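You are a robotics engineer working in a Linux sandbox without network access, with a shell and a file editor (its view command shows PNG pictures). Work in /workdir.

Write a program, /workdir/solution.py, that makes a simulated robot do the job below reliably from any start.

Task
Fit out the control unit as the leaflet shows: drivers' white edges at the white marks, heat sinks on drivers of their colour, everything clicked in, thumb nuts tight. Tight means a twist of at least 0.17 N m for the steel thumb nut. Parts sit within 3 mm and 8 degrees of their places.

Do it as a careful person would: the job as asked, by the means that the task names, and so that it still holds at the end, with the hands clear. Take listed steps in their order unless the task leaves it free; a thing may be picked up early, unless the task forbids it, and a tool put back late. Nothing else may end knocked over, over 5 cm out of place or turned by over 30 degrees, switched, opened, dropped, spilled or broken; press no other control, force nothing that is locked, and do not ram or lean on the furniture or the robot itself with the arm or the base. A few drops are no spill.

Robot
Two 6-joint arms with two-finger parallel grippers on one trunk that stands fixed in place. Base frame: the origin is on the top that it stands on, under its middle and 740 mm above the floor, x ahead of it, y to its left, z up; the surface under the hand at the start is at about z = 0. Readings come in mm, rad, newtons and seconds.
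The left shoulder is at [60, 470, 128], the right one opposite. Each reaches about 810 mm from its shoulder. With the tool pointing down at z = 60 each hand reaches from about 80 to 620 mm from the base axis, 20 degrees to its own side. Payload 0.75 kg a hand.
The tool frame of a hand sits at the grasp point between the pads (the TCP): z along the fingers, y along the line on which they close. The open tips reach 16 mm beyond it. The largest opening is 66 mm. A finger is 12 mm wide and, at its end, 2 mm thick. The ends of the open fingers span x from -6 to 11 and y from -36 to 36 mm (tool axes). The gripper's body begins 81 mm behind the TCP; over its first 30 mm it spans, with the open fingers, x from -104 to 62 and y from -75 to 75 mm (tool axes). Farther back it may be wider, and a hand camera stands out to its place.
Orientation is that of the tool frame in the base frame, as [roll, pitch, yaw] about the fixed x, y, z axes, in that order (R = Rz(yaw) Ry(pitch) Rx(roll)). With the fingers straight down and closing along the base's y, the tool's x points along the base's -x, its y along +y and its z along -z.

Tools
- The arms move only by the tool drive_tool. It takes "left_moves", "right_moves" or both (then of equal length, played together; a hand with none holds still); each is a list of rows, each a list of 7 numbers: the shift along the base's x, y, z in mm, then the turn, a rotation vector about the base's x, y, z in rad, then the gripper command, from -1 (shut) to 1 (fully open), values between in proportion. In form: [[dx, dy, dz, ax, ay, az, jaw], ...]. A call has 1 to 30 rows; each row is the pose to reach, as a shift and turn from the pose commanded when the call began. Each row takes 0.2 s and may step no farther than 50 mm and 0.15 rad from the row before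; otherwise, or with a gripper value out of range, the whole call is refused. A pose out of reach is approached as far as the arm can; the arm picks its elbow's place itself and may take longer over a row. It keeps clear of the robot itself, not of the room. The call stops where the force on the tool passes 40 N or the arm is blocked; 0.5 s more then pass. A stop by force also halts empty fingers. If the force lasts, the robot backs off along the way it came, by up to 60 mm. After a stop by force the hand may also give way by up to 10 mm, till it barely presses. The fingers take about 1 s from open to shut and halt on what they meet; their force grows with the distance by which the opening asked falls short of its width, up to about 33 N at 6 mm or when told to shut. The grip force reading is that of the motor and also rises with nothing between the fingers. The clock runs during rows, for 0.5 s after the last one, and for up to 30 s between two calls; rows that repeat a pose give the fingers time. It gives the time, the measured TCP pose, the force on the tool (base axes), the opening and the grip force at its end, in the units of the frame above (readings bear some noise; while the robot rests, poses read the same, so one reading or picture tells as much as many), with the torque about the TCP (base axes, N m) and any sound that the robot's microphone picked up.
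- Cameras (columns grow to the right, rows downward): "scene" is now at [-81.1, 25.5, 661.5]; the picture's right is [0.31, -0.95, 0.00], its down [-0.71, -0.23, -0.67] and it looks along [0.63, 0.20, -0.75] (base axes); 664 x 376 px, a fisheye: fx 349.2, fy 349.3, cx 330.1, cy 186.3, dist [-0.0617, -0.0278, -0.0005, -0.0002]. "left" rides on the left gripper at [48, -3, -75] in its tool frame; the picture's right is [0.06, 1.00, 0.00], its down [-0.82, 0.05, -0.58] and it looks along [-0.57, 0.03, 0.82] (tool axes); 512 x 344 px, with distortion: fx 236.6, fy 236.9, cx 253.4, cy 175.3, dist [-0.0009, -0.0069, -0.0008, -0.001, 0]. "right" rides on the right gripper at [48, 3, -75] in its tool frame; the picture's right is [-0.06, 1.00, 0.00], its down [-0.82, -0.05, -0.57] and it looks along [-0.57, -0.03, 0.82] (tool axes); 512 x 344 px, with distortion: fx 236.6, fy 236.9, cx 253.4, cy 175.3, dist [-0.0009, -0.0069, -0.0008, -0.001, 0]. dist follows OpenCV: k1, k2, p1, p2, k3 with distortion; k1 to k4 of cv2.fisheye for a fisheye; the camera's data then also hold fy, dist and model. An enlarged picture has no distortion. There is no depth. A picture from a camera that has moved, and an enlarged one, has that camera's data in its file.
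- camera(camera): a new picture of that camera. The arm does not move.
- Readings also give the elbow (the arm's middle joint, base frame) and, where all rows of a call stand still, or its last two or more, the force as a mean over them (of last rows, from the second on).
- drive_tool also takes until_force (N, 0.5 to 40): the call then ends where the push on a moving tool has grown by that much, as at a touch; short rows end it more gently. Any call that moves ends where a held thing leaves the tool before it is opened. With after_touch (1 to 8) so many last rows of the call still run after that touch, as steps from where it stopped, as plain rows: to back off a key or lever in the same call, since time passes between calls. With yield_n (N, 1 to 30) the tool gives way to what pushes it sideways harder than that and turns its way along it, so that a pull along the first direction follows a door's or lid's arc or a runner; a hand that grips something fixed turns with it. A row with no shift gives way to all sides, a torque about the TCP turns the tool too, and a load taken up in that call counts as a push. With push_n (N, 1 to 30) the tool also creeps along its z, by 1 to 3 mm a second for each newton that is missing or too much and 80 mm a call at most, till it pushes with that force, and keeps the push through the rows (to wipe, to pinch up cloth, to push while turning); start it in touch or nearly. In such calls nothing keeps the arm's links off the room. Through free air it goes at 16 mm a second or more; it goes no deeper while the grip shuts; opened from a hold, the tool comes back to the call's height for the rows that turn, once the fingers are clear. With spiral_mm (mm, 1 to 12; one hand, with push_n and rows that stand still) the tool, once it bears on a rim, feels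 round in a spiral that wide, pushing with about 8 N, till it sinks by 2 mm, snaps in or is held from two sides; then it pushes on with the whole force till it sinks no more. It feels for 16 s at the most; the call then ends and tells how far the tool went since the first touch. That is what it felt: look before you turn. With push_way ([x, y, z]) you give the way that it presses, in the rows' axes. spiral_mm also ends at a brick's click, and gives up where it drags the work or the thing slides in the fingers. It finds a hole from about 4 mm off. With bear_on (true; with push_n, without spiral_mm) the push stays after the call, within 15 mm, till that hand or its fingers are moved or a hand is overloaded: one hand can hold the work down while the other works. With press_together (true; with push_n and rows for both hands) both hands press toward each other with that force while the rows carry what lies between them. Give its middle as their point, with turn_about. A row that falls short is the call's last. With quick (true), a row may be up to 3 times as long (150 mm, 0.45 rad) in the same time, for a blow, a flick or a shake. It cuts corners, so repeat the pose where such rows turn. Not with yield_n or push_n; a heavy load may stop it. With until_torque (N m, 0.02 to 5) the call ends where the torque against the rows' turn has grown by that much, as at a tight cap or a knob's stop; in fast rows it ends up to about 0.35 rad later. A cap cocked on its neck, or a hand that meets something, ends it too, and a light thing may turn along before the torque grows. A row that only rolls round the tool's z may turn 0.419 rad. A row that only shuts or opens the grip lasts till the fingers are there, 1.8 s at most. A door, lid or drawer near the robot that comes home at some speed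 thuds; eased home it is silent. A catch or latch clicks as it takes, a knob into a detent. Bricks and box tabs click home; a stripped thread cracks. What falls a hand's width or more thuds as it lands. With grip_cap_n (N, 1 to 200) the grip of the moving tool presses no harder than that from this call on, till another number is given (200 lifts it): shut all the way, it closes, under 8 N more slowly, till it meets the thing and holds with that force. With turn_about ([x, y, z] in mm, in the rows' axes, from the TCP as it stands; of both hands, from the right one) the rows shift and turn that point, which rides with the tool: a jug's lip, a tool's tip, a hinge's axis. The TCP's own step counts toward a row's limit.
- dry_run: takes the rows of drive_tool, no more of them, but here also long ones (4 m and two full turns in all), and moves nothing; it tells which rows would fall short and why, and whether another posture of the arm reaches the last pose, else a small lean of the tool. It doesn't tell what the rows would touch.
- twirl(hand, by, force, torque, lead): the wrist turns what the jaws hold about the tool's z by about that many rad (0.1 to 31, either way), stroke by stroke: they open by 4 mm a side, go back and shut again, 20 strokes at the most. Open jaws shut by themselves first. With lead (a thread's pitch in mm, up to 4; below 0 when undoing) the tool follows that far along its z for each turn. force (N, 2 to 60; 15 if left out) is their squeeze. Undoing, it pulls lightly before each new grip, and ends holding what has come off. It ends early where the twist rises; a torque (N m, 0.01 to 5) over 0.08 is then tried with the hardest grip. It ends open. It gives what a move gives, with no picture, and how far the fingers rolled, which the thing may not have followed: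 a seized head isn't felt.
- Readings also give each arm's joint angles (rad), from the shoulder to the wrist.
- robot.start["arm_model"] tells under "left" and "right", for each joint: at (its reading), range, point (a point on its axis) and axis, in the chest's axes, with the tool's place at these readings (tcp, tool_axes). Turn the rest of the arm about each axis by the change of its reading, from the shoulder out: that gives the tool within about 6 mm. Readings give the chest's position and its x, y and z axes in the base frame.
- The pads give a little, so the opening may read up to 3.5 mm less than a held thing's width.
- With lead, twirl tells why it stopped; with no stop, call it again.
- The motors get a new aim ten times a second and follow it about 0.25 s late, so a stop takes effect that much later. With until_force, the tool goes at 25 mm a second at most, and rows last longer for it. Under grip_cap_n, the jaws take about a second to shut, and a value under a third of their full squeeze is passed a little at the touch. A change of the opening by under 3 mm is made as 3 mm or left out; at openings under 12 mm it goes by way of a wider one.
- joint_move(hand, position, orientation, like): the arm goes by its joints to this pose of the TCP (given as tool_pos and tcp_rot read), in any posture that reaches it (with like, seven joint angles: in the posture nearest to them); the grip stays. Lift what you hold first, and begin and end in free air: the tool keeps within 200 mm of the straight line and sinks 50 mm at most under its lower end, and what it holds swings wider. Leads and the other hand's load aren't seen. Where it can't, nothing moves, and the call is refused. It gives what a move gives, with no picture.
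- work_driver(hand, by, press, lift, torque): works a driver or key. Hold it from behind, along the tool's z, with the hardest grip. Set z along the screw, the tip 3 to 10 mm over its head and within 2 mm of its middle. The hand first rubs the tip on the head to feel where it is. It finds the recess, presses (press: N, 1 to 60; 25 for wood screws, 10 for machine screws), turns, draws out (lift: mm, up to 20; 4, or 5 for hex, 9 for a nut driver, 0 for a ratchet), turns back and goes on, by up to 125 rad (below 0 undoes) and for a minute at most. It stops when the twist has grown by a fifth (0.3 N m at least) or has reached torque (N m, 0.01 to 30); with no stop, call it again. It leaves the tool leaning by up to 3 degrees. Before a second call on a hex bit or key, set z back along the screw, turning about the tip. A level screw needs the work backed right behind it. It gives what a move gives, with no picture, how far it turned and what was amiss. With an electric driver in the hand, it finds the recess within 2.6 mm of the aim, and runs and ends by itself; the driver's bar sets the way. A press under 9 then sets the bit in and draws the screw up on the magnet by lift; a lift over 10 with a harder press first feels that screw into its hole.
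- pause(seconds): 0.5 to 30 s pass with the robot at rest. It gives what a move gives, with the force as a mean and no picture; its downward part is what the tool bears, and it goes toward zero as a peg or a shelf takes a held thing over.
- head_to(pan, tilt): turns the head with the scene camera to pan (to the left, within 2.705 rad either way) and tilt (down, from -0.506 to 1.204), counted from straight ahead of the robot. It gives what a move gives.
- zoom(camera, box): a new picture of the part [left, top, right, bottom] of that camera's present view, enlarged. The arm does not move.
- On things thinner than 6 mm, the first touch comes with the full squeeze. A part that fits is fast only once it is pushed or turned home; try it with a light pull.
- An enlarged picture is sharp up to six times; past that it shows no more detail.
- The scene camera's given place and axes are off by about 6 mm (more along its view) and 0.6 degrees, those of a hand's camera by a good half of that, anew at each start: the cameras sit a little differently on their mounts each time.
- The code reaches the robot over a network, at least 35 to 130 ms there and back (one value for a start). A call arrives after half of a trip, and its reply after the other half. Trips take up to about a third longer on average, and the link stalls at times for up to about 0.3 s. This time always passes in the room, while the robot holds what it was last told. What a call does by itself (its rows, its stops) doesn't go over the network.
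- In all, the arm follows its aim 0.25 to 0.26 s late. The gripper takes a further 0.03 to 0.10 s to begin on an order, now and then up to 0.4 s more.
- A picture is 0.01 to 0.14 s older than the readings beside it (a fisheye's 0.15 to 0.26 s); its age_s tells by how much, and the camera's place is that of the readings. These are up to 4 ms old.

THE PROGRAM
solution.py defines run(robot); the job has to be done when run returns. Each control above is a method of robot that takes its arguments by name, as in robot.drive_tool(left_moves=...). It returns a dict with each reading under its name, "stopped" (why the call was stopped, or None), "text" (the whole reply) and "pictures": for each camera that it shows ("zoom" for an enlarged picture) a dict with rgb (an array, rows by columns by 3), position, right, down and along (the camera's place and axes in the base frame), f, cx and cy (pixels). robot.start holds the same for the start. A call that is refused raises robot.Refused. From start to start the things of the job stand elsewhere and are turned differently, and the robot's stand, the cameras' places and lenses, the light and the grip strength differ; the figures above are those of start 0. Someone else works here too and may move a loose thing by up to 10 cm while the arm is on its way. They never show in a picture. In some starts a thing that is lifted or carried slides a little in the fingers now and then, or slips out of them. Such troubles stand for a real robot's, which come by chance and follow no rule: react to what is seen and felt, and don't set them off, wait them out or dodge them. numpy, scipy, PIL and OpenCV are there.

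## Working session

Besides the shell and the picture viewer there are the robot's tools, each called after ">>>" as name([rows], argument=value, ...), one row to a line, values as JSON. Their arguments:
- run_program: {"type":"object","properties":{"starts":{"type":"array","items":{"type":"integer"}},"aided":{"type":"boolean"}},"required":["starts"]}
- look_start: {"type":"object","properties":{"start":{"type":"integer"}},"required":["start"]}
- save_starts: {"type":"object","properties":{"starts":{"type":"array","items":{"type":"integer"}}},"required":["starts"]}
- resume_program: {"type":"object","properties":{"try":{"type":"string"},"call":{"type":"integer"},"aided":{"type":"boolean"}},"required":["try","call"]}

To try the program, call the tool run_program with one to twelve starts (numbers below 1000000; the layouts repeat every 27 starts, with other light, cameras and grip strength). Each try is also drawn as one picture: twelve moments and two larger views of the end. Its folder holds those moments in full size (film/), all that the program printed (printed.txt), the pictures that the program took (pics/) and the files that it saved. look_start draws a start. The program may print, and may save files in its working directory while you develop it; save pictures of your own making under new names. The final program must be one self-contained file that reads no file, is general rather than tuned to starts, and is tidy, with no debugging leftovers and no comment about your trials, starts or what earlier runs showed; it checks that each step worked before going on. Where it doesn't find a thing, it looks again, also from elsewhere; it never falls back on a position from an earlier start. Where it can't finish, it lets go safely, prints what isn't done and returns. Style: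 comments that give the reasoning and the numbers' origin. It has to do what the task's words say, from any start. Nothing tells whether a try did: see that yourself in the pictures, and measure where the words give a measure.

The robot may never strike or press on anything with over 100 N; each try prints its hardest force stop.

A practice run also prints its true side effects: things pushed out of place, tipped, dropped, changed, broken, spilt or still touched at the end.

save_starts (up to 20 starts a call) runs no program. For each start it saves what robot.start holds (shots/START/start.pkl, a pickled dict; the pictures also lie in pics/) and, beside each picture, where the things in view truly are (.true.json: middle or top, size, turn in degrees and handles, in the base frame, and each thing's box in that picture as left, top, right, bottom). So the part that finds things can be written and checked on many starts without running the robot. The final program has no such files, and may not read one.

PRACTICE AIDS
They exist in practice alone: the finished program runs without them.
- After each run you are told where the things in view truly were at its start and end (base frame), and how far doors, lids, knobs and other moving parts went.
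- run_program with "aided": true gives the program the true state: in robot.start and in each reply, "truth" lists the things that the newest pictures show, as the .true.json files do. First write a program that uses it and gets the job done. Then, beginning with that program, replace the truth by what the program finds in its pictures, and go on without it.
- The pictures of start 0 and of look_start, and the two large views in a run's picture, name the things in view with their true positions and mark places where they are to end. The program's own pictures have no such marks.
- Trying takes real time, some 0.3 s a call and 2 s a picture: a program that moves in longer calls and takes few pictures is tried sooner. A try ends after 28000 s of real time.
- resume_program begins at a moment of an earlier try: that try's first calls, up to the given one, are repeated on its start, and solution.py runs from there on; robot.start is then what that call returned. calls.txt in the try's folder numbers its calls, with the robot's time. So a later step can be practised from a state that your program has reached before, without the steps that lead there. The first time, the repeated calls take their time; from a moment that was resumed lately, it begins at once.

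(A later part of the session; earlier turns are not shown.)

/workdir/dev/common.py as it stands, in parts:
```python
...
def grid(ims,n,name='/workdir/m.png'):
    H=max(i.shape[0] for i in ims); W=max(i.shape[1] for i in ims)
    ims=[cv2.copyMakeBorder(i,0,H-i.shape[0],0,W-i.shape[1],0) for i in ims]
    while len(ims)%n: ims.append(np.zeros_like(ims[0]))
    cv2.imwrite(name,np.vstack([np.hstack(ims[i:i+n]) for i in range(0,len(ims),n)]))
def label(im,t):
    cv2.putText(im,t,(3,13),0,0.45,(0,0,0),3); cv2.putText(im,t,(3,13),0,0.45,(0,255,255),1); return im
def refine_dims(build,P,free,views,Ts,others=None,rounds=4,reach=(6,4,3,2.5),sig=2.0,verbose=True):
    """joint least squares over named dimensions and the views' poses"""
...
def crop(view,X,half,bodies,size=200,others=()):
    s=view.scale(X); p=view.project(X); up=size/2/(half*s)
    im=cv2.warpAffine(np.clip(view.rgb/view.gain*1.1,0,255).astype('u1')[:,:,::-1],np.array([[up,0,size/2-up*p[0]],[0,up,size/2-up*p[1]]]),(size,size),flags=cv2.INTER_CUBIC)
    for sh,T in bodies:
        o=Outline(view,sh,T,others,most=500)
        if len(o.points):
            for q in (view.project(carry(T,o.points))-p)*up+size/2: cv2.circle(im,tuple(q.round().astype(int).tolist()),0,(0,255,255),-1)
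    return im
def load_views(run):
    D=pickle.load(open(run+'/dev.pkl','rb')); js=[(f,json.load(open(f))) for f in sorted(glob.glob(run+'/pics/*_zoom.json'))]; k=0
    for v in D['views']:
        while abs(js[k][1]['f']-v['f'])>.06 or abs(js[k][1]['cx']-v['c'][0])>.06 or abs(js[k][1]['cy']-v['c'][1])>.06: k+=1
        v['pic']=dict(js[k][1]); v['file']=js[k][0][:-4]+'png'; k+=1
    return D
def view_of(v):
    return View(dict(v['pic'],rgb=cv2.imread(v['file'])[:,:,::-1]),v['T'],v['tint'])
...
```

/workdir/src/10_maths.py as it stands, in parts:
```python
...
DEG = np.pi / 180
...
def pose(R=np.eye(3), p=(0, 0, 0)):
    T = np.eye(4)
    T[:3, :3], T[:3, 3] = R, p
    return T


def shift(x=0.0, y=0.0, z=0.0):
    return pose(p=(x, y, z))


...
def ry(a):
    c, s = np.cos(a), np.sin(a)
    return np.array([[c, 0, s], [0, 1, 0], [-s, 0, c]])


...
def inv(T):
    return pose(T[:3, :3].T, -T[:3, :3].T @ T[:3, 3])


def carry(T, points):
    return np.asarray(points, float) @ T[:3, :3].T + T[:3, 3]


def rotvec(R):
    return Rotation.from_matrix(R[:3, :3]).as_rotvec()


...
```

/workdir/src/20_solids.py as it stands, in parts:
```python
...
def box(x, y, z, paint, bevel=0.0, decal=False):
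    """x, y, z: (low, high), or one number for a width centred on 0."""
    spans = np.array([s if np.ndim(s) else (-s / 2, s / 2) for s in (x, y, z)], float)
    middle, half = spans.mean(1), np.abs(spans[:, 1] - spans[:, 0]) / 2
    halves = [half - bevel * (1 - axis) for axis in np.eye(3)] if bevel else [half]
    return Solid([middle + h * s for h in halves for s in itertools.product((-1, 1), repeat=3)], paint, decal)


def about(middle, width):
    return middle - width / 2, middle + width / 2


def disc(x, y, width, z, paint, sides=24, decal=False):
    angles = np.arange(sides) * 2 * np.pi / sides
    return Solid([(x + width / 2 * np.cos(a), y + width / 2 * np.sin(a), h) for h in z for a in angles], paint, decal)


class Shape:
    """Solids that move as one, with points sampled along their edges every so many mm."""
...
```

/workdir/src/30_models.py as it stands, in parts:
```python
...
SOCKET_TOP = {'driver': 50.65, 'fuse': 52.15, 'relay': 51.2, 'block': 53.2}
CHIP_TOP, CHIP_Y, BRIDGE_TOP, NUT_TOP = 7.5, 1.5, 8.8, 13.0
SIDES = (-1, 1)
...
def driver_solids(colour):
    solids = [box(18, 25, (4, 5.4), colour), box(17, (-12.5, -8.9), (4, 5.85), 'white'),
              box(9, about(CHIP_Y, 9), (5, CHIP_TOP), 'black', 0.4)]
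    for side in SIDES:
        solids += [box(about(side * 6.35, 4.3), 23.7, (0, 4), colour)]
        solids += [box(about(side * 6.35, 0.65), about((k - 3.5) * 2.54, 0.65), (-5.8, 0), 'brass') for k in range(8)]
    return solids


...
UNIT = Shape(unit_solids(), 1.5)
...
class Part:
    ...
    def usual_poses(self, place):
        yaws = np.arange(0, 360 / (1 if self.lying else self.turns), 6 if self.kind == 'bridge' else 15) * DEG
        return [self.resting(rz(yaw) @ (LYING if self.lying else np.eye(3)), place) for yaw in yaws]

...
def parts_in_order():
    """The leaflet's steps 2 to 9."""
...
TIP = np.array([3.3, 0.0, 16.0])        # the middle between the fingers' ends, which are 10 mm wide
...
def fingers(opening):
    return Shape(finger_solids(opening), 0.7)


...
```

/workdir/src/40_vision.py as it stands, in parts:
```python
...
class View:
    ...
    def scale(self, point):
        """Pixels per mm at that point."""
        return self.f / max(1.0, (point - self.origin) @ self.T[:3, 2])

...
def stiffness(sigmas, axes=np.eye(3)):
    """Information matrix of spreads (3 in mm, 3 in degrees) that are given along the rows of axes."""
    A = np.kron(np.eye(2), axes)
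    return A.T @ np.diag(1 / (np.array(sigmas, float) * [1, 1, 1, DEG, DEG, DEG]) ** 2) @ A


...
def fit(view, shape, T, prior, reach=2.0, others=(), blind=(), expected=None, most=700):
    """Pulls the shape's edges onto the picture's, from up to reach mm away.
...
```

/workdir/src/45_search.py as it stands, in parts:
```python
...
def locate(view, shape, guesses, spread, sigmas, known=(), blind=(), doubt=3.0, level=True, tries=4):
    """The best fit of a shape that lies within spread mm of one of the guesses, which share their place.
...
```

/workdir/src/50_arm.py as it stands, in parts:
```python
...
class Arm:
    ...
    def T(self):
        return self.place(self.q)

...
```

```bash
cd /workdir && cut -c1-200 runs/020_start1/printed.txt | grep -v "unit view\|calibrate\|travel\|eye\|  unit\|rested" | head -190
```

```text
[80] CHECKPOINT set up
[80] ROUTE red driver left 0 0.0 0.26 None left 0.0 0.05
[85]   rack 0.76 326 [-1.6   1.54  1.94 -0.   -0.    0.  ]
[85]   see red driver 24 0.63 0.57 [162.84 259.65   8.2 ] moved [-0.46 -1.04  0.37] tilt 0.84
[87]     settle [ 0.77 -0.84 -2.42] [-0.17  0.37  0.2 ]
[88]   see red driver 1 0.59 0.63 [162.93 260.38   6.84] moved [ 0.09  0.73 -1.36] tilt 0.42
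[93]   at part [-0.08  0.02 -0.52 -0.04 -0.07 -0.16] [0.9, -0.6, 3.7]
[94]   shut 16.8 33.2 [ 0.02 -0.01 -0.32 -0.04 -0.07 -0.28]
[96]   held again 0.53 261.0 0.53 261.07
[96]   held red driver 0.53 403 0.57 [-0.14  0.21  0.15  0.12 -0.5   0.47] opening 16.8
[99]     settle [-0.71  1.47  0.74] [-0.09  0.28 -0.08]
[100]   held again 0.5 153.33 0.49 154.05
[100]   held red driver 0.49 401 0.34 [ 0.05 -0.22  0.44 -0.27 -0.68  0.05] opening 16.8
[100]   miss [-0.19 -2.02  9.93 -0.53 -0.56  0.07]
[103]   held again 0.54 111.74 0.5 118.33
[103]   held red driver 0.5 395 0.26 [-1.14 -0.09 -0.37  0.16  4.83  0.21] opening 16.8
[103]   miss [ 0.5  -1.58 -3.3   4.15 -0.71 -0.1 ]
[104]     settle [ 1.23 -0.34  1.19] [-0.04 -0.15 -0.08]
[105]   held again 0.5 155.41 0.5 155.4
[105]   held red driver 0.5 401 0.34 [ 1.02  0.12  0.61 -0.17 -4.78 -0.35] opening 16.8
[105]   miss [-1.25  0.11  9.84 -4.77 -0.02 -0.39]
[106]     settle [-0.45 -0.52  0.34] [ 0.02 -0.27  0.08]
[107]   held again 0.49 154.22 0.49 154.89
[107]   held red driver 0.49 399 0.34 [-1.01 -0.14 -0.59  0.38  4.72  0.49] opening 16.8
[107]   miss [-0.24  0.52  7.4   4.87  0.62  0.55]
[108]     settle [ 0.79  0.51 -1.94] [ 0.23  0.13 -0.18]
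[109]   held again 0.5 141.78 0.5 141.08
[109]   held red driver 0.5 401 0.31 [ 1.11  0.03  0.33 -0.43 -4.39 -0.53] opening 16.8
[109]   miss [-0.99 -0.89  6.63 -4.58 -0.57 -0.64]
[110]     settle [-1.8  -1.42  1.08] [-0.14  0.18  0.17]
[111]     settle [0.49 0.62 0.17] [-0.   -0.01 -0.02]
[112]   held again 0.5 153.29 0.5 153.54
[112]   held red driver 0.5 401 0.33 [-0.1   0.05  0.33  0.54 -0.56  0.54] opening 16.8
[112]   miss [-0.7  -1.31  8.73 -0.53  0.55  0.65]
[115]   held again 0.5 117.54 0.5 117.54
[115]   held red driver 0.5 396 0.26 [-1.1   0.02 -0.4   0.21  4.97 -0.19] opening 16.8
[115]   miss [ 0.03 -1.14 -2.1   4.59  0.29 -0.4 ]
[115]   height [ 0.03 -1.14  6.7   4.59  0.29 -0.4 ] [-1.8, 1.8, 1.8]
[116]   height [-0.13  0.64  5.06  4.8   0.35 -0.15] [-1.6, 3.1, 5.1]
[118]     press 4 [0.9, -1.6, 8.7] [365.22  28.87  53.35]
[119]     press 8 [-2.7, 2.9, 11.0] [365.52  28.87  53.14]
[119]   height [-0.42 -0.32  1.95  4.75  0.33 -0.03] [-2.7, 2.9, 11.0]
[120]     press 8 [-3.1, 2.8, 11.2] [365.5   28.86  53.14]
[121]     press 13 [-2.1, 1.0, 15.4] [365.6   28.96  53.04]
[122] TEXT ['heard: snap']
[122]     press 18 [-5.9, 4.7, 16.6] [365.27  28.88  52.23]
[123]   height [ 0.02 -0.25  0.94  4.75  0.2  -0.12] [-3.0, 3.5, -8.4]
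[123]   sounds ['snap']
[126] RESULT red driver True 0.54 [ 0.04 -1.08  2.7   0.04 -0.34 -0.29]
[127] CHECKPOINT red driver
[127] ROUTE green driver left 1 6.88 9.54 None left 6.88 8.8
[132]   see green driver 24 0.67 0.36 [177.23 459.18   9.65] moved [-0.85 -1.51  3.1 ] tilt 3.18
[132]   see green driver 570 0.68 0.36 [177.23 459.18   9.66] moved [-0.85 -1.5   3.11] tilt 3.25
[134]     settle [ 1.04  0.49 -0.78] [-0.17  0.17 -0.29]
[135]   see green driver 1 0.81 0.51 [176.86 459.17   7.79] moved [-0.37 -0.01 -1.87] tilt 1.04
[139]   at part [-0.45 -0.37 -0.37 -2.11 -0.04 -0.28] [1.4, -1.8, 3.5]
[140]   shut 23.6 33.1 [-0.49 -0.21  0.06 -2.16 -0.04 -0.21]
[142]   held green driver 0.86 325 0.51 [ 0.34 -0.56 -0.7  -0.08 -1.2   0.4 ] opening 23.6
[145]     settle [-1.55 -0.8   0.58] [-0.06 -0.16  0.31]
[146]   held green driver 0.81 306 0.17 [-0.43  0.34  0.38  0.39 -0.08  0.14] opening 23.6
[146]   miss [ 1.8   0.89  9.1  -0.41  0.16  0.28]
[149]   held green driver 0.75 308 0.19 [-0.09  0.47  0.56  1.25 -0.79  0.3 ] opening 23.6
[149]   miss [-0.11 -0.8   1.55 -1.83 -0.32 -0.03]
[152]   held green driver 0.76 308 0.19 [ 0.04 -0.   -0.08  0.01 -0.09  0.04] opening 23.6
[152]   miss [-0.11 -1.05  0.74 -1.7  -0.63  0.  ]
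[154]   held green driver 0.79 324 0.17 [-0.09 -0.46 -0.25 -1.25  1.22 -0.38] opening 23.6
[154]   miss [-0.52 -0.06  1.28 -0.09  0.67  0.15]
[154]   height [-0.52 -0.06 10.08 -0.09  0.67  0.15] [1.6, -2.0, -1.3]
[155]   height [-1.01  1.52  9.33  0.34  0.92  0.29] [9.1, -11.3, 1.1]
[157]     press 4 [-12.3, 8.5, 6.0] [330.16  25.75  55.37]
[158]     press 8 [-7.9, 4.4, 12.4] [330.29  25.74  55.01]
[158]   height [ 0.18 -0.45  2.61 -0.53  1.4  -0.4 ] [-7.9, 4.4, 12.4]
[159]     press 8 [-10.7, 6.3, 11.9] [330.25  25.58  54.88]
[160] TEXT ['heard: snap']
[160]     press 13 [-6.7, -2.8, 19.2] [330.45  25.37  53.83]
[161]   height [ 0.22  0.08  1.23 -1.3   2.94 -1.18] [1.1, -1.2, -0.3]
[161]   sounds ['snap']
[164] RESULT green driver True 0.81 [ 0.15 -0.21  1.73 -2.39 -0.43 -1.03]
[165] CHECKPOINT green driver
[165] ROUTE red sink left 1 0.0 0.22 None left 0.0 0.11
[170]   see red sink 12 0.89 0.2 [293.43 351.38   6.27] moved [-1.31 -1.31  0.79] tilt 0.71
[172]     settle [ 0.58  0.4  -1.36] [-0.02 -0.15  0.52]
[173]   see red sink 1 0.88 0.18 [293.54 351.95   6.65] moved [0.11 0.57 0.38] tilt 0.56
[178]   at part [-1.19 -1.17 -0.1   0.15 -0.35 -0.  ] [1.8, -0.9, 3.6]
[179]   shut 12.8 33.2 [-1.13 -1.38  0.3   0.15 -0.35 -0.01]
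[181]   held red sink 0.88 321 0.26 [ 0.35  0.9  -0.9  -0.11  0.55  0.07] opening 12.8
[184]     settle [-0.36 -0.43  0.73] [-0.26  0.05 -0.25]
[185]   held red sink 0.69 331 0.11 [ 0.15  0.29  0.56 -0.51 -0.15  0.13] opening 12.8
[185]   miss [ 0.82  1.16  9.2   0.76 -0.22 -0.08]
[188]   held red sink 0.62 310 0.06 [-0.04  0.1   0.12  0.41 -0.17  0.1 ] opening 12.8
[188]   miss [ 0.17 -0.61 -0.68 -0.13 -0.35  0.23]
[190]   held red sink 0.62 310 0.06 [ 0.   -0.01 -0.07  0.02  0.13 -0.03] opening 12.8
[190]   miss [ 0.22 -0.38 -1.3  -0.11 -0.29 -0.03]
[190]   height [ 0.22 -0.38  1.7  -0.11 -0.29 -0.03] [1.7, -1.9, 5.0]
[191]   height [ 0.15 -0.13  1.78 -0.1  -0.31 -0.03] [1.4, -0.5, 6.0]
[193]     press 8 [-7.0, 7.5, 7.2] [366.79  28.05  62.78]
[194]     press 13 [-4.6, 5.0, 14.3] [367.03  28.3   62.67]
[195]     press 18 [-5.7, 6.7, 16.9] [367.13  28.39  62.67]
[196] TEXT ['heard: snap']
[196]     press 22 [-4.0, 2.4, 19.0] [367.25  27.85  61.98]
[197]   height [-0.34 -0.65  1.34 -0.59 -0.13  0.11] [-1.9, 3.1, -5.0]
[197]   sounds ['snap']
[200] RESULT red sink True 0.65 [-0.16  0.1   0.17  0.57  0.56 -0.11]
[201] CHECKPOINT red sink
[201] ROUTE red fuse right 1 21.92 22.9 [290. -90. 150.] left 0.0 0.06
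[208]   see red fuse 24 0.75 0.79 [ 361.77 -288.03    3.12] moved [ 1.85 -1.75 -0.32] tilt 1.02
[210]     settle [-0.82  0.39 -4.72] [-0.07  0.12 -0.38]
[211]     settle [ 0.09  0.21 -1.18] [-0.54  0.52  0.05]
[212]   see red fuse 1 0.71 0.59 [ 361.74 -288.05    3.11] moved [-0.04 -0.03 -0.  ] tilt 0.85
[214]   at part [ 0.01  0.47 -0.18  0.52 -0.   -0.15] [0.8, 1.6, 2.6]
[215]   shut 17.3 32.9 [-0.77  0.04  0.39  0.41 -0.29 -0.12]
[217]   held red fuse 0.7 328 0.4 [ 0.81 -0.3  -0.59 -0.23  0.38 -0.2 ] opening 17.3
[221]   held red fuse 0.75 334 0.2 [-0.6  -0.59  0.1  -0.45 -0.11 -0.24] opening 17.3
[227]   giver 0.42 531 [ 3.18  2.09 -1.66  0.14  0.02  0.5 ]
[227]   given 0.52 253 [ 0.74 -0.21 -0.02 -0.04  1.13  0.36]
[228]     settle [ 0.75 -0.2  -1.06] [ 0.34 -0.16  0.07]
[229]   giver 0.36 358 [-1.06 -0.26  0.12  0.07 -0.14 -0.29]
[229]   given 0.52 254 [ 0.63 -0.48 -0.33  0.    0.85  0.97]
[234]   at part [-0.27  1.29 -0.23 -0.66 -0.37  0.15] [-5.7, 5.9, -0.8]
[235]   shut 3.7 33.3 [ 0.02  0.96  0.02 -0.58 -0.32  0.22]
[239]   held again 0.48 28.63 0.48 27.71
[239]   held red fuse 0.48 168 0.22 [-1.12 -0.98  1.83  1.11  0.05  0.07] opening 3.7
[242]     settle [-0.84  0.08 -3.65] [0.16 0.1  0.04]
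[243]   held again 0.5 29.26 0.54 29.44
[243]   held red fuse 0.54 166 0.26 [ 1.07  0.11 -0.32  0.06 -1.74  0.09] opening 3.7
[243]   miss [ 0.6   0.43  3.97 -1.9   0.    0.1 ]
[246]   held again 0.54 30.25 0.54 30.28
[246]   held red fuse 0.54 163 0.25 [-0.8  -0.03  0.72 -0.49  2.52 -0.2 ] opening 3.7
[246]   miss [ 0.55 -1.76  1.44  0.36 -0.69  0.05]
[249]   held again 0.46 32.19 0.5 31.69
[249]   held red fuse 0.5 168 0.25 [ 0.03 -0.15  0.91 -0.52 -5.34  0.03] opening 3.7
[249]   miss [-0.88 -1.98  0.97 -4.74 -0.86  0.07]
[250]     settle [-0.87  0.69  1.45] [-0.34  0.07  0.09]
[251]   held red fuse 0.57 178 0.24 [-0.48  0.21  0.88  0.7  -0.77  0.14] opening 3.7
[251]   miss [ 0.55 -2.09 10.34 -0.42  0.58  0.25]
[254]   held again 0.47 29.61 0.51 27.98
[254]   held red fuse 0.51 186 0.23 [-0.76  0.05  1.13 -0.11 -1.85  0.16] opening 3.7
[254]   miss [ 0.34 -2.8   0.97 -2.41  0.49  0.12]
[255]     settle [ 1.46 -1.26  2.49] [ 0.08 -0.19  0.13]
[256]   held again 0.47 27.07 0.49 24.09
[256]   held red fuse 0.49 185 0.21 [ 0.3  -0.1  -0.39 -0.22  0.84  0.05] opening 3.7
[256]   miss [-1.55  1.62 10.02  0.95 -0.02  0.24]
[258]   held again 0.48 28.08 0.48 25.88
[258]   held red fuse 0.48 168 0.23 [ 0.24  0.14 -0.4   1.58  0.52 -0.63] opening 3.7
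[258]   miss [-0.9   0.46 -0.49  1.09  1.27 -0.52]
[258]   height [-0.9   0.46  9.11  1.09  1.27 -0.52] [0.7, -0.6, 6.9]
[259]   height [-0.43  0.97  8.92  1.01  1.07  0.44] [0.6, 0.8, 8.5]
[261]     press 4 [1.3, -2.0, 12.7] [377.17  79.38  59.3 ]
[262]     press 8 [4.2, -5.2, 16.5] [377.13  79.38  59.32]
[262]   height [-0.59  0.9   8.94  1.08  1.46 -0.29] [4.2, -5.2, 16.5]
[264] STOPPED drive_tool stopped in row 2 (left hand): it sank and bears again, or is held from two sides; the commanded pose is now the measured one
[265]     press 8 [-2.4, 1.2, 13.7] [375.77  82.66  57.55]
[266]     press 13 [-1.7, 0.8, 15.1] [375.56  83.1   56.63]
[267] TEXT ['heard: snap']
[267]     press 18 [1.2, -3.9, 18.3] [375.65  83.57  54.61]
[268]   height [ 0.66 -3.28  4.    2.04  2.64 -0.7 ] [-0.4, 0.9, -3.6]
[268]   sounds ['snap']
[271] RESULT red fuse True 0.54 [ 0.32 -0.88  1.42  5.17  1.06 -0.7 ]
[272] CHECKPOINT red fuse
[272] TROUBLE there is no way to bring the white relay to its place
[287] TROUBLE the white relay is not in view
[301] TROUBLE the white relay is not in view
[315] TROUBLE there is no way to bring the white relay to its place
[329] TROUBLE there is no way to bring the white relay to its place
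Traceback (most recent call last):
  File "solution.py", line 1811, in harness
    body(room)
    ~~~~^^^^^^
  File "solution.py", line 1819, in body
    room.install(room.parts[k]); room.link.do('pause',seconds=.5); checkpoint(room,room.parts[k].name)
    ~~~~~~~~~~~~^^^^^^^^^^^^^^^
  File "solution.py", line 1753, in install
    raise Trouble(f'the {part.name} is not fitted')
<run_path>.Trouble: the white relay is not fitted

[343] END real 403.31 cpu 78.63 sim 530.4
```

```bash
cd /workdir && cat > dev/t7.py <<'E'
exec(open('/workdir/dev/common.py').read())
# raw crops of views: run call:part ...
run=sys.argv[1]; D=load_views(run); ims=[]
for v in D['views']:
    if v['call'] in list(map(int,sys.argv[2:])):
        im=cv2.imread(v['file']); im=np.clip((im/255.)**0.7*255,0,255).astype('u1'); ims.append(label(im,str(v['call'])))
grid(ims,3)
E
rm -f m.png; python3 dev/t7.py runs/018_start1 90 97 129 137 119 166; python3 - <<'E'
import json,glob
f=sorted(glob.glob('/workdir/shots/1/pics/*.true.json'))
for g in f[:3]:
    for t in json.load(open(g)): print({k:v for k,v in t.items() if k not in('box',)})
    break
E
```

```text
Traceback (most recent call last):
  File "<stdin>", line 4, in <module>
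AttributeError: 'str' object has no attribute 'items'
```

View /workdir/m.png

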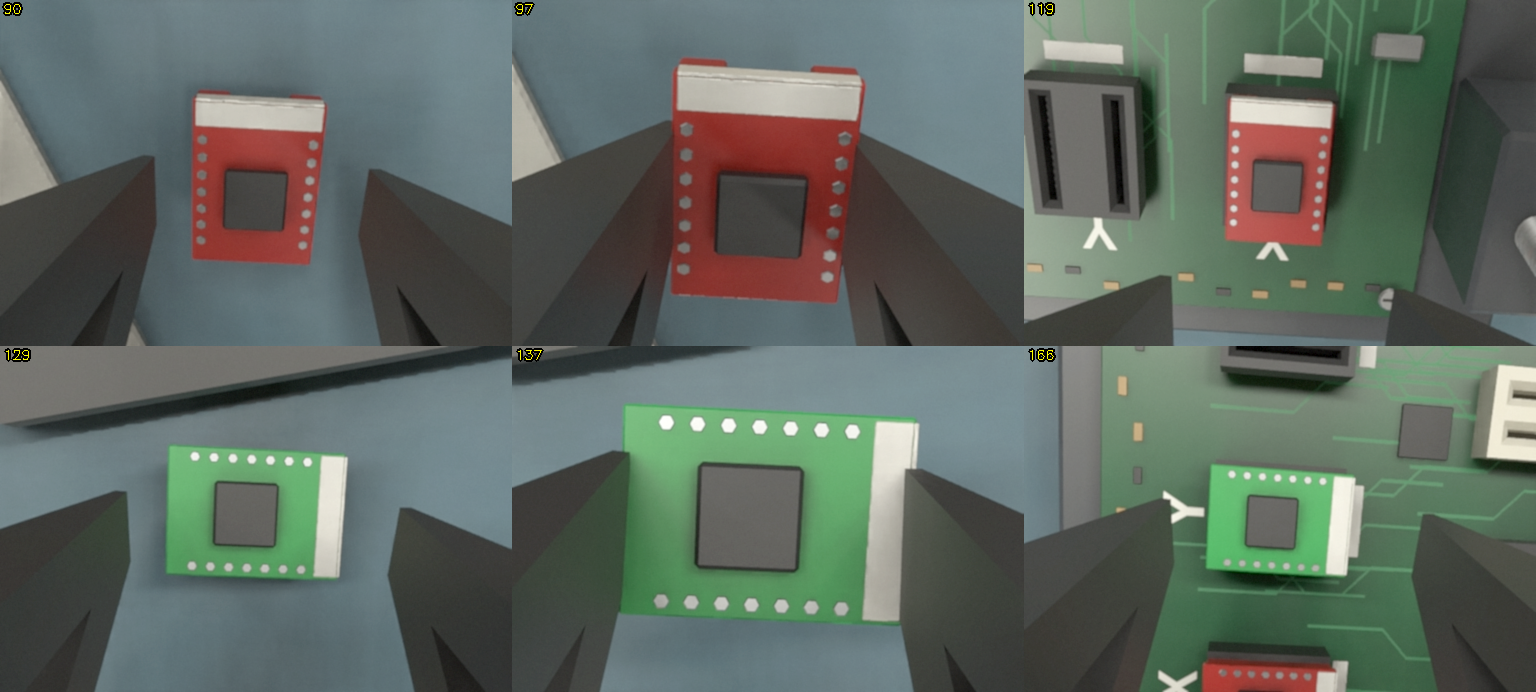

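```bash
cd /workdir && sed -n 26,59p dev/common.py; python3 - <<'E'
import json,glob
f=sorted(glob.glob('/workdir/shots/1/pics/*scene*.true.json'))
d=json.load(open(f[0])); d=d if isinstance(d,list) else next(v for v in d.values() if isinstance(v,list))
for t in d: print({k:v for k,v in t.items() if k in('name','size','middle')})
E
```

```text
def refine_dims(build,P,free,views,Ts,others=None,rounds=4,reach=(6,4,3,2.5),sig=2.0,verbose=True):
    """joint least squares over named dimensions and the views' poses"""
    P=dict(P); P0=dict(P); Ts=list(Ts)
    for rd in range(rounds):
        sh=build(P); rows=[]; nf=len(free); n=nf+6*len(views)
        dsh=[]
        for k in free:
            Q=dict(P); Q[k]+=0.01; dsh.append([ (a.points-b.points)/0.01 for a,b in zip(build(Q,True),sh.solids)])
        A=[];b=[];w=[]
        for i,(v,T) in enumerate(zip(views,Ts)):
            oth=others[i] if others else ()
            o=Outline(v,sh,T,oth,3000,blind=oth)
            if len(o.points)<10: continue
            at,off,st=o.match(v,T,reach[min(rd,len(reach)-1)])
            J=pixel_slopes(v,T,o.points,o.across); M=np.zeros((len(at),n)); M[:,nf+6*i:nf+6*i+6]=J
            ids=sh.edge_id[o.index]
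            Pa=np.array([sh.solids[k].points[a] for k,a,_ in ids]); Pb=np.array([sh.solids[k].points[c] for k,_,c in ids])
            t=(np.linalg.norm(o.points-Pa,axis=1)/np.linalg.norm(Pb-Pa,axis=1))[:,None]
            for j,D in enumerate(dsh):
                d=np.array([D[k][a] for k,a,_ in ids])*(1-t)+t*np.array([D[k][c] for k,_,c in ids])
                M[:,j]=(J[:,:3]*d).sum(1)
            A.append(M); b.append(off); w.append(st*np.where(o.crease,.5,1))
        A=np.vstack(A); b=np.concatenate(b); w=np.concatenate(w); x=np.zeros(n)
        reg=np.r_[np.full(nf,1/sig**2),np.tile([.01,.01,.01,10,10,10],len(views))]
        r0=np.r_[[P0[k]-P[k] for k in free],np.zeros(6*len(views))]
        for it in range(8):
            s=max(0.5,reach[min(rd,len(reach)-1)]/(2+it))
            ww=w/(1+((b-A@x)/s)**2)**2
            H=A.T@(A*ww[:,None])+np.diag(reg); x=np.linalg.solve(H,A.T@(ww*b)+reg*r0)
        for j,k in enumerate(free): P[k]+=x[j]
        Ts=[T@step(x[nf+6*i:nf+6*i+6]) for i,T in enumerate(Ts)]
    sd=np.sqrt(np.diag(np.linalg.inv(H)))[:nf]
    if verbose: print('rms',np.sqrt((ww*(b-A@x)**2).sum()/ww.sum()).round(3),' '.join(f'{k}={P[k]:.2f}({s:.2f})' for k,s in zip(free,sd)))
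    return P,Ts
{'name': 'control unit', 'size': [210.0, 130.0, 94.0]}
{'name': 'fan bridge', 'size': [212.0, 50.0, 13.0]}
{'name': 'red motor driver', 'size': [18.0, 25.0, 13.0]}
{'name': 'green motor driver', 'size': [18.0, 25.0, 13.0]}
{'name': 'blue motor driver', 'size': [18.0, 25.0, 13.0]}
{'name': 'purple motor driver', 'size': [18.0, 25.0, 13.0]}
{'name': 'red heat sink', 'size': [14.0, 14.0, 13.0]}
{'name': 'green heat sink', 'size': [14.0, 14.0, 13.0]}
{'name': 'blue heat sink', 'size': [14.0, 14.0, 13.0]}
{'name': 'purple heat sink', 'size': [14.0, 14.0, 13.0]}
{'name': 'red blade fuse', 'size': [5.0, 19.0, 19.0]}
{'name': 'blue blade fuse', 'size': [5.0, 19.0, 19.0]}
{'name': 'yellow blade fuse', 'size': [5.0, 19.0, 19.0]}
{'name': 'relay', 'size': [14.0, 28.0, 30.0]}
{'name': 'green terminal block', 'size': [12.0, 22.0, 23.0]}
{'name': 'orange terminal block', 'size': [12.0, 22.0, 23.0]}
```

```bash
cd /workdir && cat > dev/geo_drv2.py <<'E'
exec(open('/workdir/dev/common.py').read())
import re
def solids(P,c):
    s=[box(18,(-12.3,12.5),(P['p0'],P['p1']),c), box(P['ww'],(P['w0'],P['w1']),(P['wb'],P['wt']),'white'),
       box(P['c'],about(P['cy'],P['c']),(5,P['ct']),'black',0.0)]
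    for side in SIDES:
        s+=[box(about(side*P['hx'],P['hw']),P['hl'],(0,P['p0']),c)]
        s+=[disc(side*P['dx'],P['dy']+(k-3)*P['dp'],P['dw'],(5,P['dt']),'white',6,decal=True) for k in range(7)]
    return s
P=dict(p0=4,p1=5.4,ww=17,w0=-12.5,w1=-8.9,wb=3.9,wt=5.85,c=9,cy=1.5,ct=7.5,hx=6.35,hw=4.3,hl=23.7,dx=7.5,dy=1.3,dp=2.54,dw=1.35,dt=5.7)
views=[];Ts=[];oth=[];cols=[]
parts=parts_in_order()
for run in ('015_start0','018_start1','020_start1'):
    D=load_views('runs/'+run); txt=open(f'runs/{run}/printed.txt').read(); lastk=None
    for v in D['views']:
        view=view_of(v); hand=[(fingers(round(v['opening']*2)/2),v['tool'])]
        m=re.findall(rf"\[{v['call']}\]   see (\w+) driver \d+ (\S+) \S+ \[(.*?)\]",txt); r=re.findall(rf"\[{v['call']}\] RESULT (\w+) driver",txt)
        if v['held'] is not None and v['held']<4:
            if v['held']==lastk: continue
            lastk=v['held']; p=parts[v['held']]; g=[v['tool']@v['grip']]
        elif m and float(m[0][1])>.5:
            p=next(p for p in parts if p.name==m[0][0]+' driver'); g=p.usual_poses(np.array(m[0][2].split(),float))
        elif r: p=next(p for p in parts if p.name==r[0]+' driver'); g=[v['unit']@p.seat]
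        else: continue
        sh=Shape(solids(P,p.colour),.5)
        f=locate(view,sh,g,4,[3,3,2,2,2,5],[],hand); print(run,v['call'],p.name,round(f.score,2),round(view.scale(f.T[:3,3]),1))
        if f.score>.4: views.append(view);Ts.append(f.T);oth.append(hand);cols.append(p.colour)
class B:
    pass
for c in ('red','green'):
    i=[k for k in range(len(cols)) if cols[k]==c]
    def build(P,raw=False): return solids(P,c) if raw else Shape(solids(P,c),.5)
    Q,T2=refine_dims(build,P,[k for k in P if k not in('p1',)],[views[k] for k in i],[Ts[k] for k in i],[oth[k] for k in i],rounds=5,reach=(4,3,2.5,2.5,2.5),sig=.5)
    ims=globals().get('ims',[])+[crop(views[k],carry(T,(0,0,4)),17,[(build(Q),T)],380,oth[k]) for k,T in list(zip(i,T2))[:4]]
    print([round(fit(views[k],build(Q),T,stiffness([1]*6),.2,oth[k],oth[k]).score,2) for k,T in zip(i,T2)])
grid(ims,4)
E
rm -f m.png; python3 dev/geo_drv2.py
```

```text
015_start0 98 green driver 0.73 3.8
015_start0 102 green driver 0.81 6.7
015_start0 106 green driver 0.79 9.3
018_start1 86 red driver 0.7 3.7
018_start1 90 red driver 0.72 6.7
018_start1 97 red driver 0.67 9.5
018_start1 119 red driver 0.51 5.5
018_start1 125 green driver 0.62 3.8
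018_start1 129 green driver 0.81 6.8
018_start1 131 green driver 0.81 6.9
018_start1 137 green driver 0.84 11.0
018_start1 166 green driver 0.64 5.5
020_start1 85 red driver 0.7 3.7
020_start1 88 red driver 0.71 5.9
020_start1 96 red driver 0.65 5.2
020_start1 126 red driver 0.52 5.5
020_start1 132 green driver 0.64 3.8
020_start1 135 green driver 0.77 5.9
020_start1 142 green driver 0.83 5.5
020_start1 164 green driver 0.65 5.5
rms 0.191 p0=3.69(0.24) ww=16.89(0.07) w0=-12.74(0.12) w1=-8.74(0.13) wb=4.05(0.29) wt=5.38(0.28) c=8.61(0.04) cy=1.27(0.14) ct=7.80(0.26) hx=6.35(0.03) hw=4.32(0.06) hl=23.83(0.08) dx=7.50(0.50) dy=1.30(0.50) dp=2.54(0.50) dw=1.35(0.50) dt=5.70(0.50)
[np.float64(0.73), np.float64(0.78), np.float64(0.65), np.float64(0.59), np.float64(0.75), np.float64(0.76), np.float64(0.7), np.float64(0.59)]
rms 0.17 p0=4.10(0.38) ww=16.87(0.04) w0=-12.49(0.04) w1=-8.73(0.03) wb=4.21(0.14) wt=5.87(0.14) c=8.85(0.02) cy=1.56(0.03) ct=7.39(0.10) hx=6.34(0.04) hw=4.31(0.08) hl=23.50(0.10) dx=7.50(0.50) dy=1.30(0.50) dp=2.54(0.50) dw=1.35(0.50) dt=5.70(0.50)
[np.float64(0.8), np.float64(0.83), np.float64(0.83), np.float64(0.77), np.float64(0.91), np.float64(0.92), np.float64(0.83), np.float64(0.69), np.float64(0.76), np.float64(0.87), np.float64(0.91), np.float64(0.74)]
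```

View /workdir/m.png

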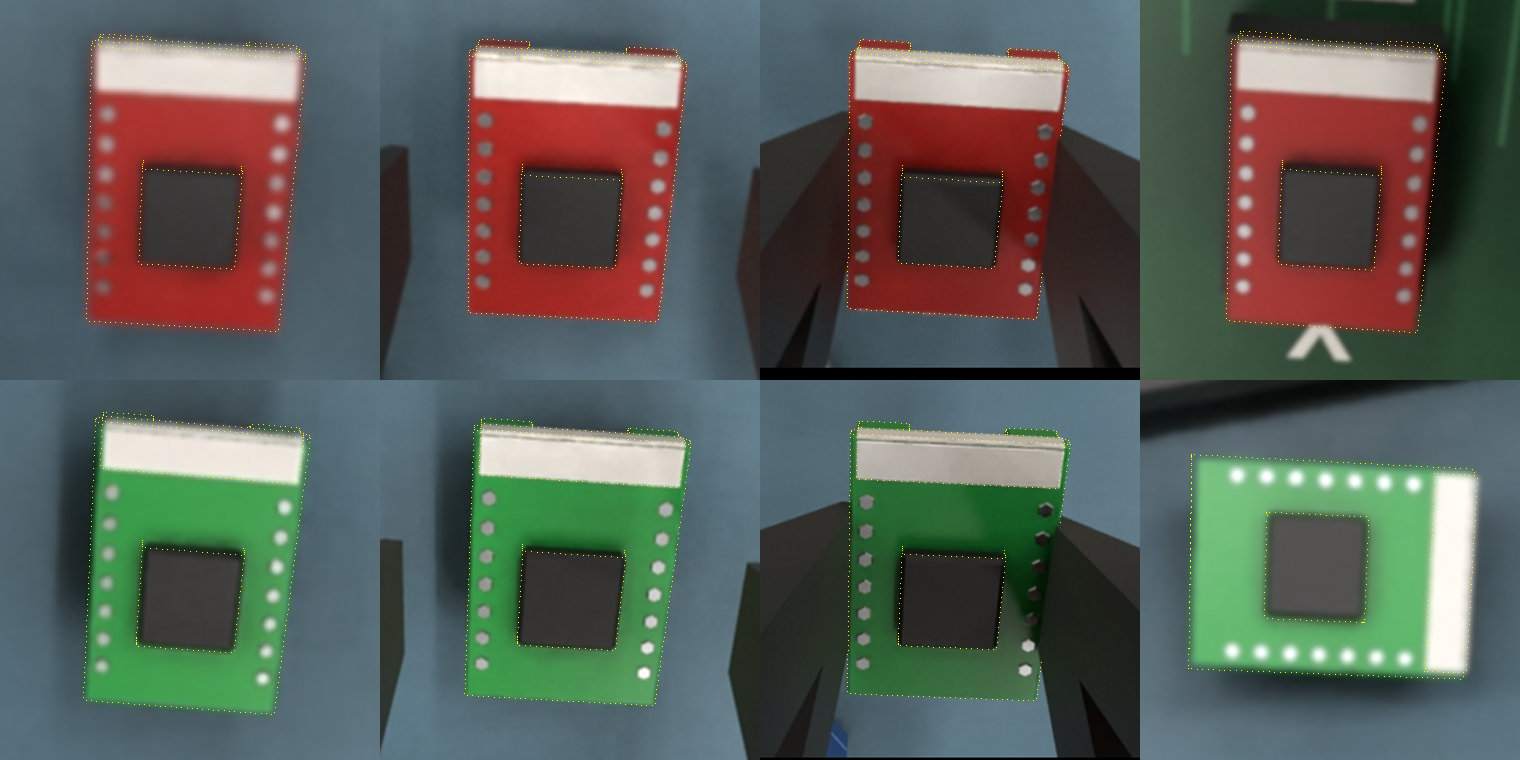

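```bash
cd /workdir && python3 - <<'E'
p='src/30_models.py'; s=open(p).read()
s=s.replace("""    solids = [box(18, 25, (4, 5.4), colour), box(17, (-12.5, -8.9), (4, 5.85), 'white'),
              box(9, about(CHIP_Y, 9), (5, CHIP_TOP), 'black', 0.4)]""","""    solids = [box(18, (-12.45, 12.5), (4, 5.4), colour), box(16.9, (-12.5, -8.73), (3.99, 5.85), 'white'),
              box(8.9, about(CHIP_Y, 8.9), (5.4, CHIP_TOP), 'black')]""").replace("4.3), 23.7, (0, 4)","4.3), 23.6, (0, 4)")
s=s.replace("CHIP_TOP, CHIP_Y, BRIDGE_TOP, NUT_TOP = 7.5,","CHIP_TOP, CHIP_Y, BRIDGE_TOP, NUT_TOP = 7.4,")
open(p,'w').write(s)
E
cat > dev/t8.py <<'E'
exec(open('/workdir/dev/common.py').read())
run=sys.argv[1]; D=load_views(run); parts=parts_in_order(); first={}
for v in D['views']:
    if v['held'] is not None and v['held'] in list(map(int,sys.argv[2:])):
        view=view_of(v); T=v['tool']; hand=[(fingers(round(v['opening']*2)/2),T)]; p=parts[v['held']]
        g=first.setdefault((v['held'],v['side']),v['grip']); out=[]
        for a in (-6,0,6):
            f=fit(view,p.shape,T@shift(*TIP)@pose(ry(a*DEG))@shift(*-TIP)@g,stiffness([2,.4,1.2,1.5,5,1.5],g[:3,:3]),1.2,hand+[(UNIT,v['unit'])],hand,T@g)
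            d=inv(T)@f.T@inv(g); out.append(f"{f.score:.2f} {np.round(carry(d,g[:3,3])-g[:3,3],1)} {rotvec(d)[1]/DEG:5.1f}")
        print(v['call'],p.name,v['side'][0],' | '.join(out))
E
python3 dev/t8.py runs/020_start1 0 8; python3 dev/t8.py runs/015_start0 1
```

```text
96 red driver l 0.69 [-0.1 -0.1  0.2]  -0.6 | 0.69 [-0.1 -0.1  0.2]  -0.6 | 0.69 [-0.1 -0.1  0.2]  -0.6
100 red driver l 0.72 [ 0.3 -0.  -0.3]  -0.0 | 0.72 [ 0.3 -0.  -0.3]  -0.0 | 0.72 [ 0.3 -0.  -0.3]  -0.0
103 red driver l 0.70 [ 0.2 -0.1 -0.2]  -0.4 | 0.70 [ 0.2 -0.1 -0.2]  -0.4 | 0.70 [ 0.2 -0.1 -0.2]  -0.4
105 red driver l 0.73 [ 0.4 -0.1 -0.5]   0.0 | 0.73 [ 0.4 -0.1 -0.6]   0.0 | 0.73 [ 0.4 -0.1 -0.6]   0.0
107 red driver l 0.71 [ 0.2 -0.1 -0.3]  -0.3 | 0.71 [ 0.2 -0.1 -0.3]  -0.3 | 0.71 [ 0.2 -0.1 -0.3]  -0.3
109 red driver l 0.75 [ 0.3  0.  -0.4]  -0.0 | 0.75 [ 0.3  0.  -0.4]  -0.0 | 0.75 [ 0.3  0.  -0.4]  -0.0
112 red driver l 0.74 [ 0.4  0.  -0.5]   0.2 | 0.74 [ 0.4  0.  -0.5]   0.2 | 0.74 [ 0.4  0.  -0.5]   0.2
115 red driver l 0.70 [ 0.5  0.1 -0.7]   0.2 | 0.70 [ 0.5  0.1 -0.7]   0.2 | 0.70 [ 0.4  0.1 -0.6]   0.1
217 red fuse r 0.70 [-0.1 -0.1  0.5]  -0.6 | 0.70 [-0.1 -0.1  0.5]  -0.5 | 0.70 [-0.1 -0.1  0.5]  -0.5
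221 red fuse r 0.75 [ 0.  -0.2  0.2]  -0.1 | 0.75 [-0.  -0.2  0.3]  -0.1 | 0.75 [-0.  -0.2  0.3]  -0.1
239 red fuse l 0.34 [ 0.   0.2 -1.1]  -1.3 | 0.34 [ 0.1  0.3 -1.1]  -0.3 | 0.35 [ 0.2  0.3 -0.9]   2.2
243 red fuse l 0.25 [-0.5  0.4 -0.7]  -2.3 | 0.25 [-0.4  0.4 -0.8]  -2.1 | 0.26 [-0.4  0.4 -0.3]   1.1
246 red fuse l 0.50 [ 0.3  0.9 -1.4]   0.6 | 0.25 [-0.3  0.3 -1. ]  -2.2 | 0.24 [-0.2  0.4 -0.6]   1.2
249 red fuse l 0.40 [-0.1  0.9 -1.2]  -1.8 | 0.41 [-0.1  0.8 -1.2]  -1.8 | 0.26 [-0.5  0.3 -0.3]   1.0
251 red fuse l 0.31 [ 0.4  0.5 -1.9]  -1.3 | 0.39 [ 0.2  0.7 -1.6]  -1.5 | 0.28 [-0.1  0.4 -0.8]   1.5
254 red fuse l 0.44 [ 0.1  0.8 -1.3]  -1.4 | 0.43 [ 0.   0.8 -1.2]  -1.5 | 0.25 [-0.4  0.3 -0.2]   1.2
256 red fuse l 0.28 [ 0.4  0.3 -1.9]  -1.2 | 0.35 [ 0.4  0.5 -1.8]  -1.2 | 0.28 [ 0.5  0.4 -1.5]   2.4
258 red fuse l 0.46 [ 1.3  0.4 -2.9]  -0.1 | 0.49 [ 1.1  0.6 -2.7]  -0.2 | 0.43 [-0.5  0.4 -0.3]   0.9
106 green driver l 0.77 [-0.3  0.2  0.8]  -1.0 | 0.77 [-0.3  0.2  0.8]  -1.0 | 0.77 [-0.3  0.2  0.8]  -1.0
113 green driver l 0.78 [-0.1  0.1  0.4]  -0.6 | 0.78 [-0.1  0.1  0.4]  -0.6 | 0.78 [-0.1  0.1  0.4]  -0.6
117 green driver l 0.77 [-0.1  0.1  0.4]  -0.4 | 0.77 [-0.1  0.1  0.4]  -0.4 | 0.77 [-0.1  0.1  0.4]  -0.4
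121 green driver l 0.77 [-0.1  0.1  0.4]  -0.6 | 0.77 [-0.1  0.1  0.4]  -0.6 | 0.77 [-0.1  0.1  0.4]  -0.6
125 green driver l 0.77 [-0.1  0.1  0.4]  -0.8 | 0.77 [-0.1  0.1  0.4]  -0.8 | 0.77 [-0.1  0.1  0.4]  -0.8
129 green driver l 0.80 [-0.1  0.1  0.4]  -0.4 | 0.80 [-0.1  0.1  0.4]  -0.4 | 0.80 [-0.1  0.1  0.4]  -0.4
```

```bash
cd /workdir && cat > dev/t9.py <<'E'
exec(open('/workdir/dev/common.py').read())
# held crops raw + overlay at first grip: run calls...
run=sys.argv[1]; D=load_views(run); parts=parts_in_order(); first={}; raw=[]; ov=[]
for v in D['views']:
    if v['held'] is None: continue
    g=first.setdefault((v['held'],v['side']),v['grip'])
    if v['call'] in list(map(int,sys.argv[2:])):
        view=view_of(v); T=v['tool']; hand=[(fingers(round(v['opening']*2)/2),T)]; p=parts[v['held']]
        f=fit(view,p.shape,T@g,stiffness([2,.4,1.2,1.5,5,1.5],g[:3,:3]),1.2,hand+[(UNIT,v['unit'])],hand,T@g)
        X=carry(T@g,p.shape.middle); view.rgb=255*(view.rgb/255)**.7
        raw.append(label(crop(view,X,p.shape.radius*1.1,[],380),str(v['call']))); ov.append(label(crop(view,X,p.shape.radius*1.1,[(p.shape,f.T)],380,hand),f'{f.score:.2f}'))
grid(raw+ov,len(raw))
E
rm -f m.png; python3 dev/t9.py runs/020_start1 221 239 246 258
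```

```text
(no output)
```

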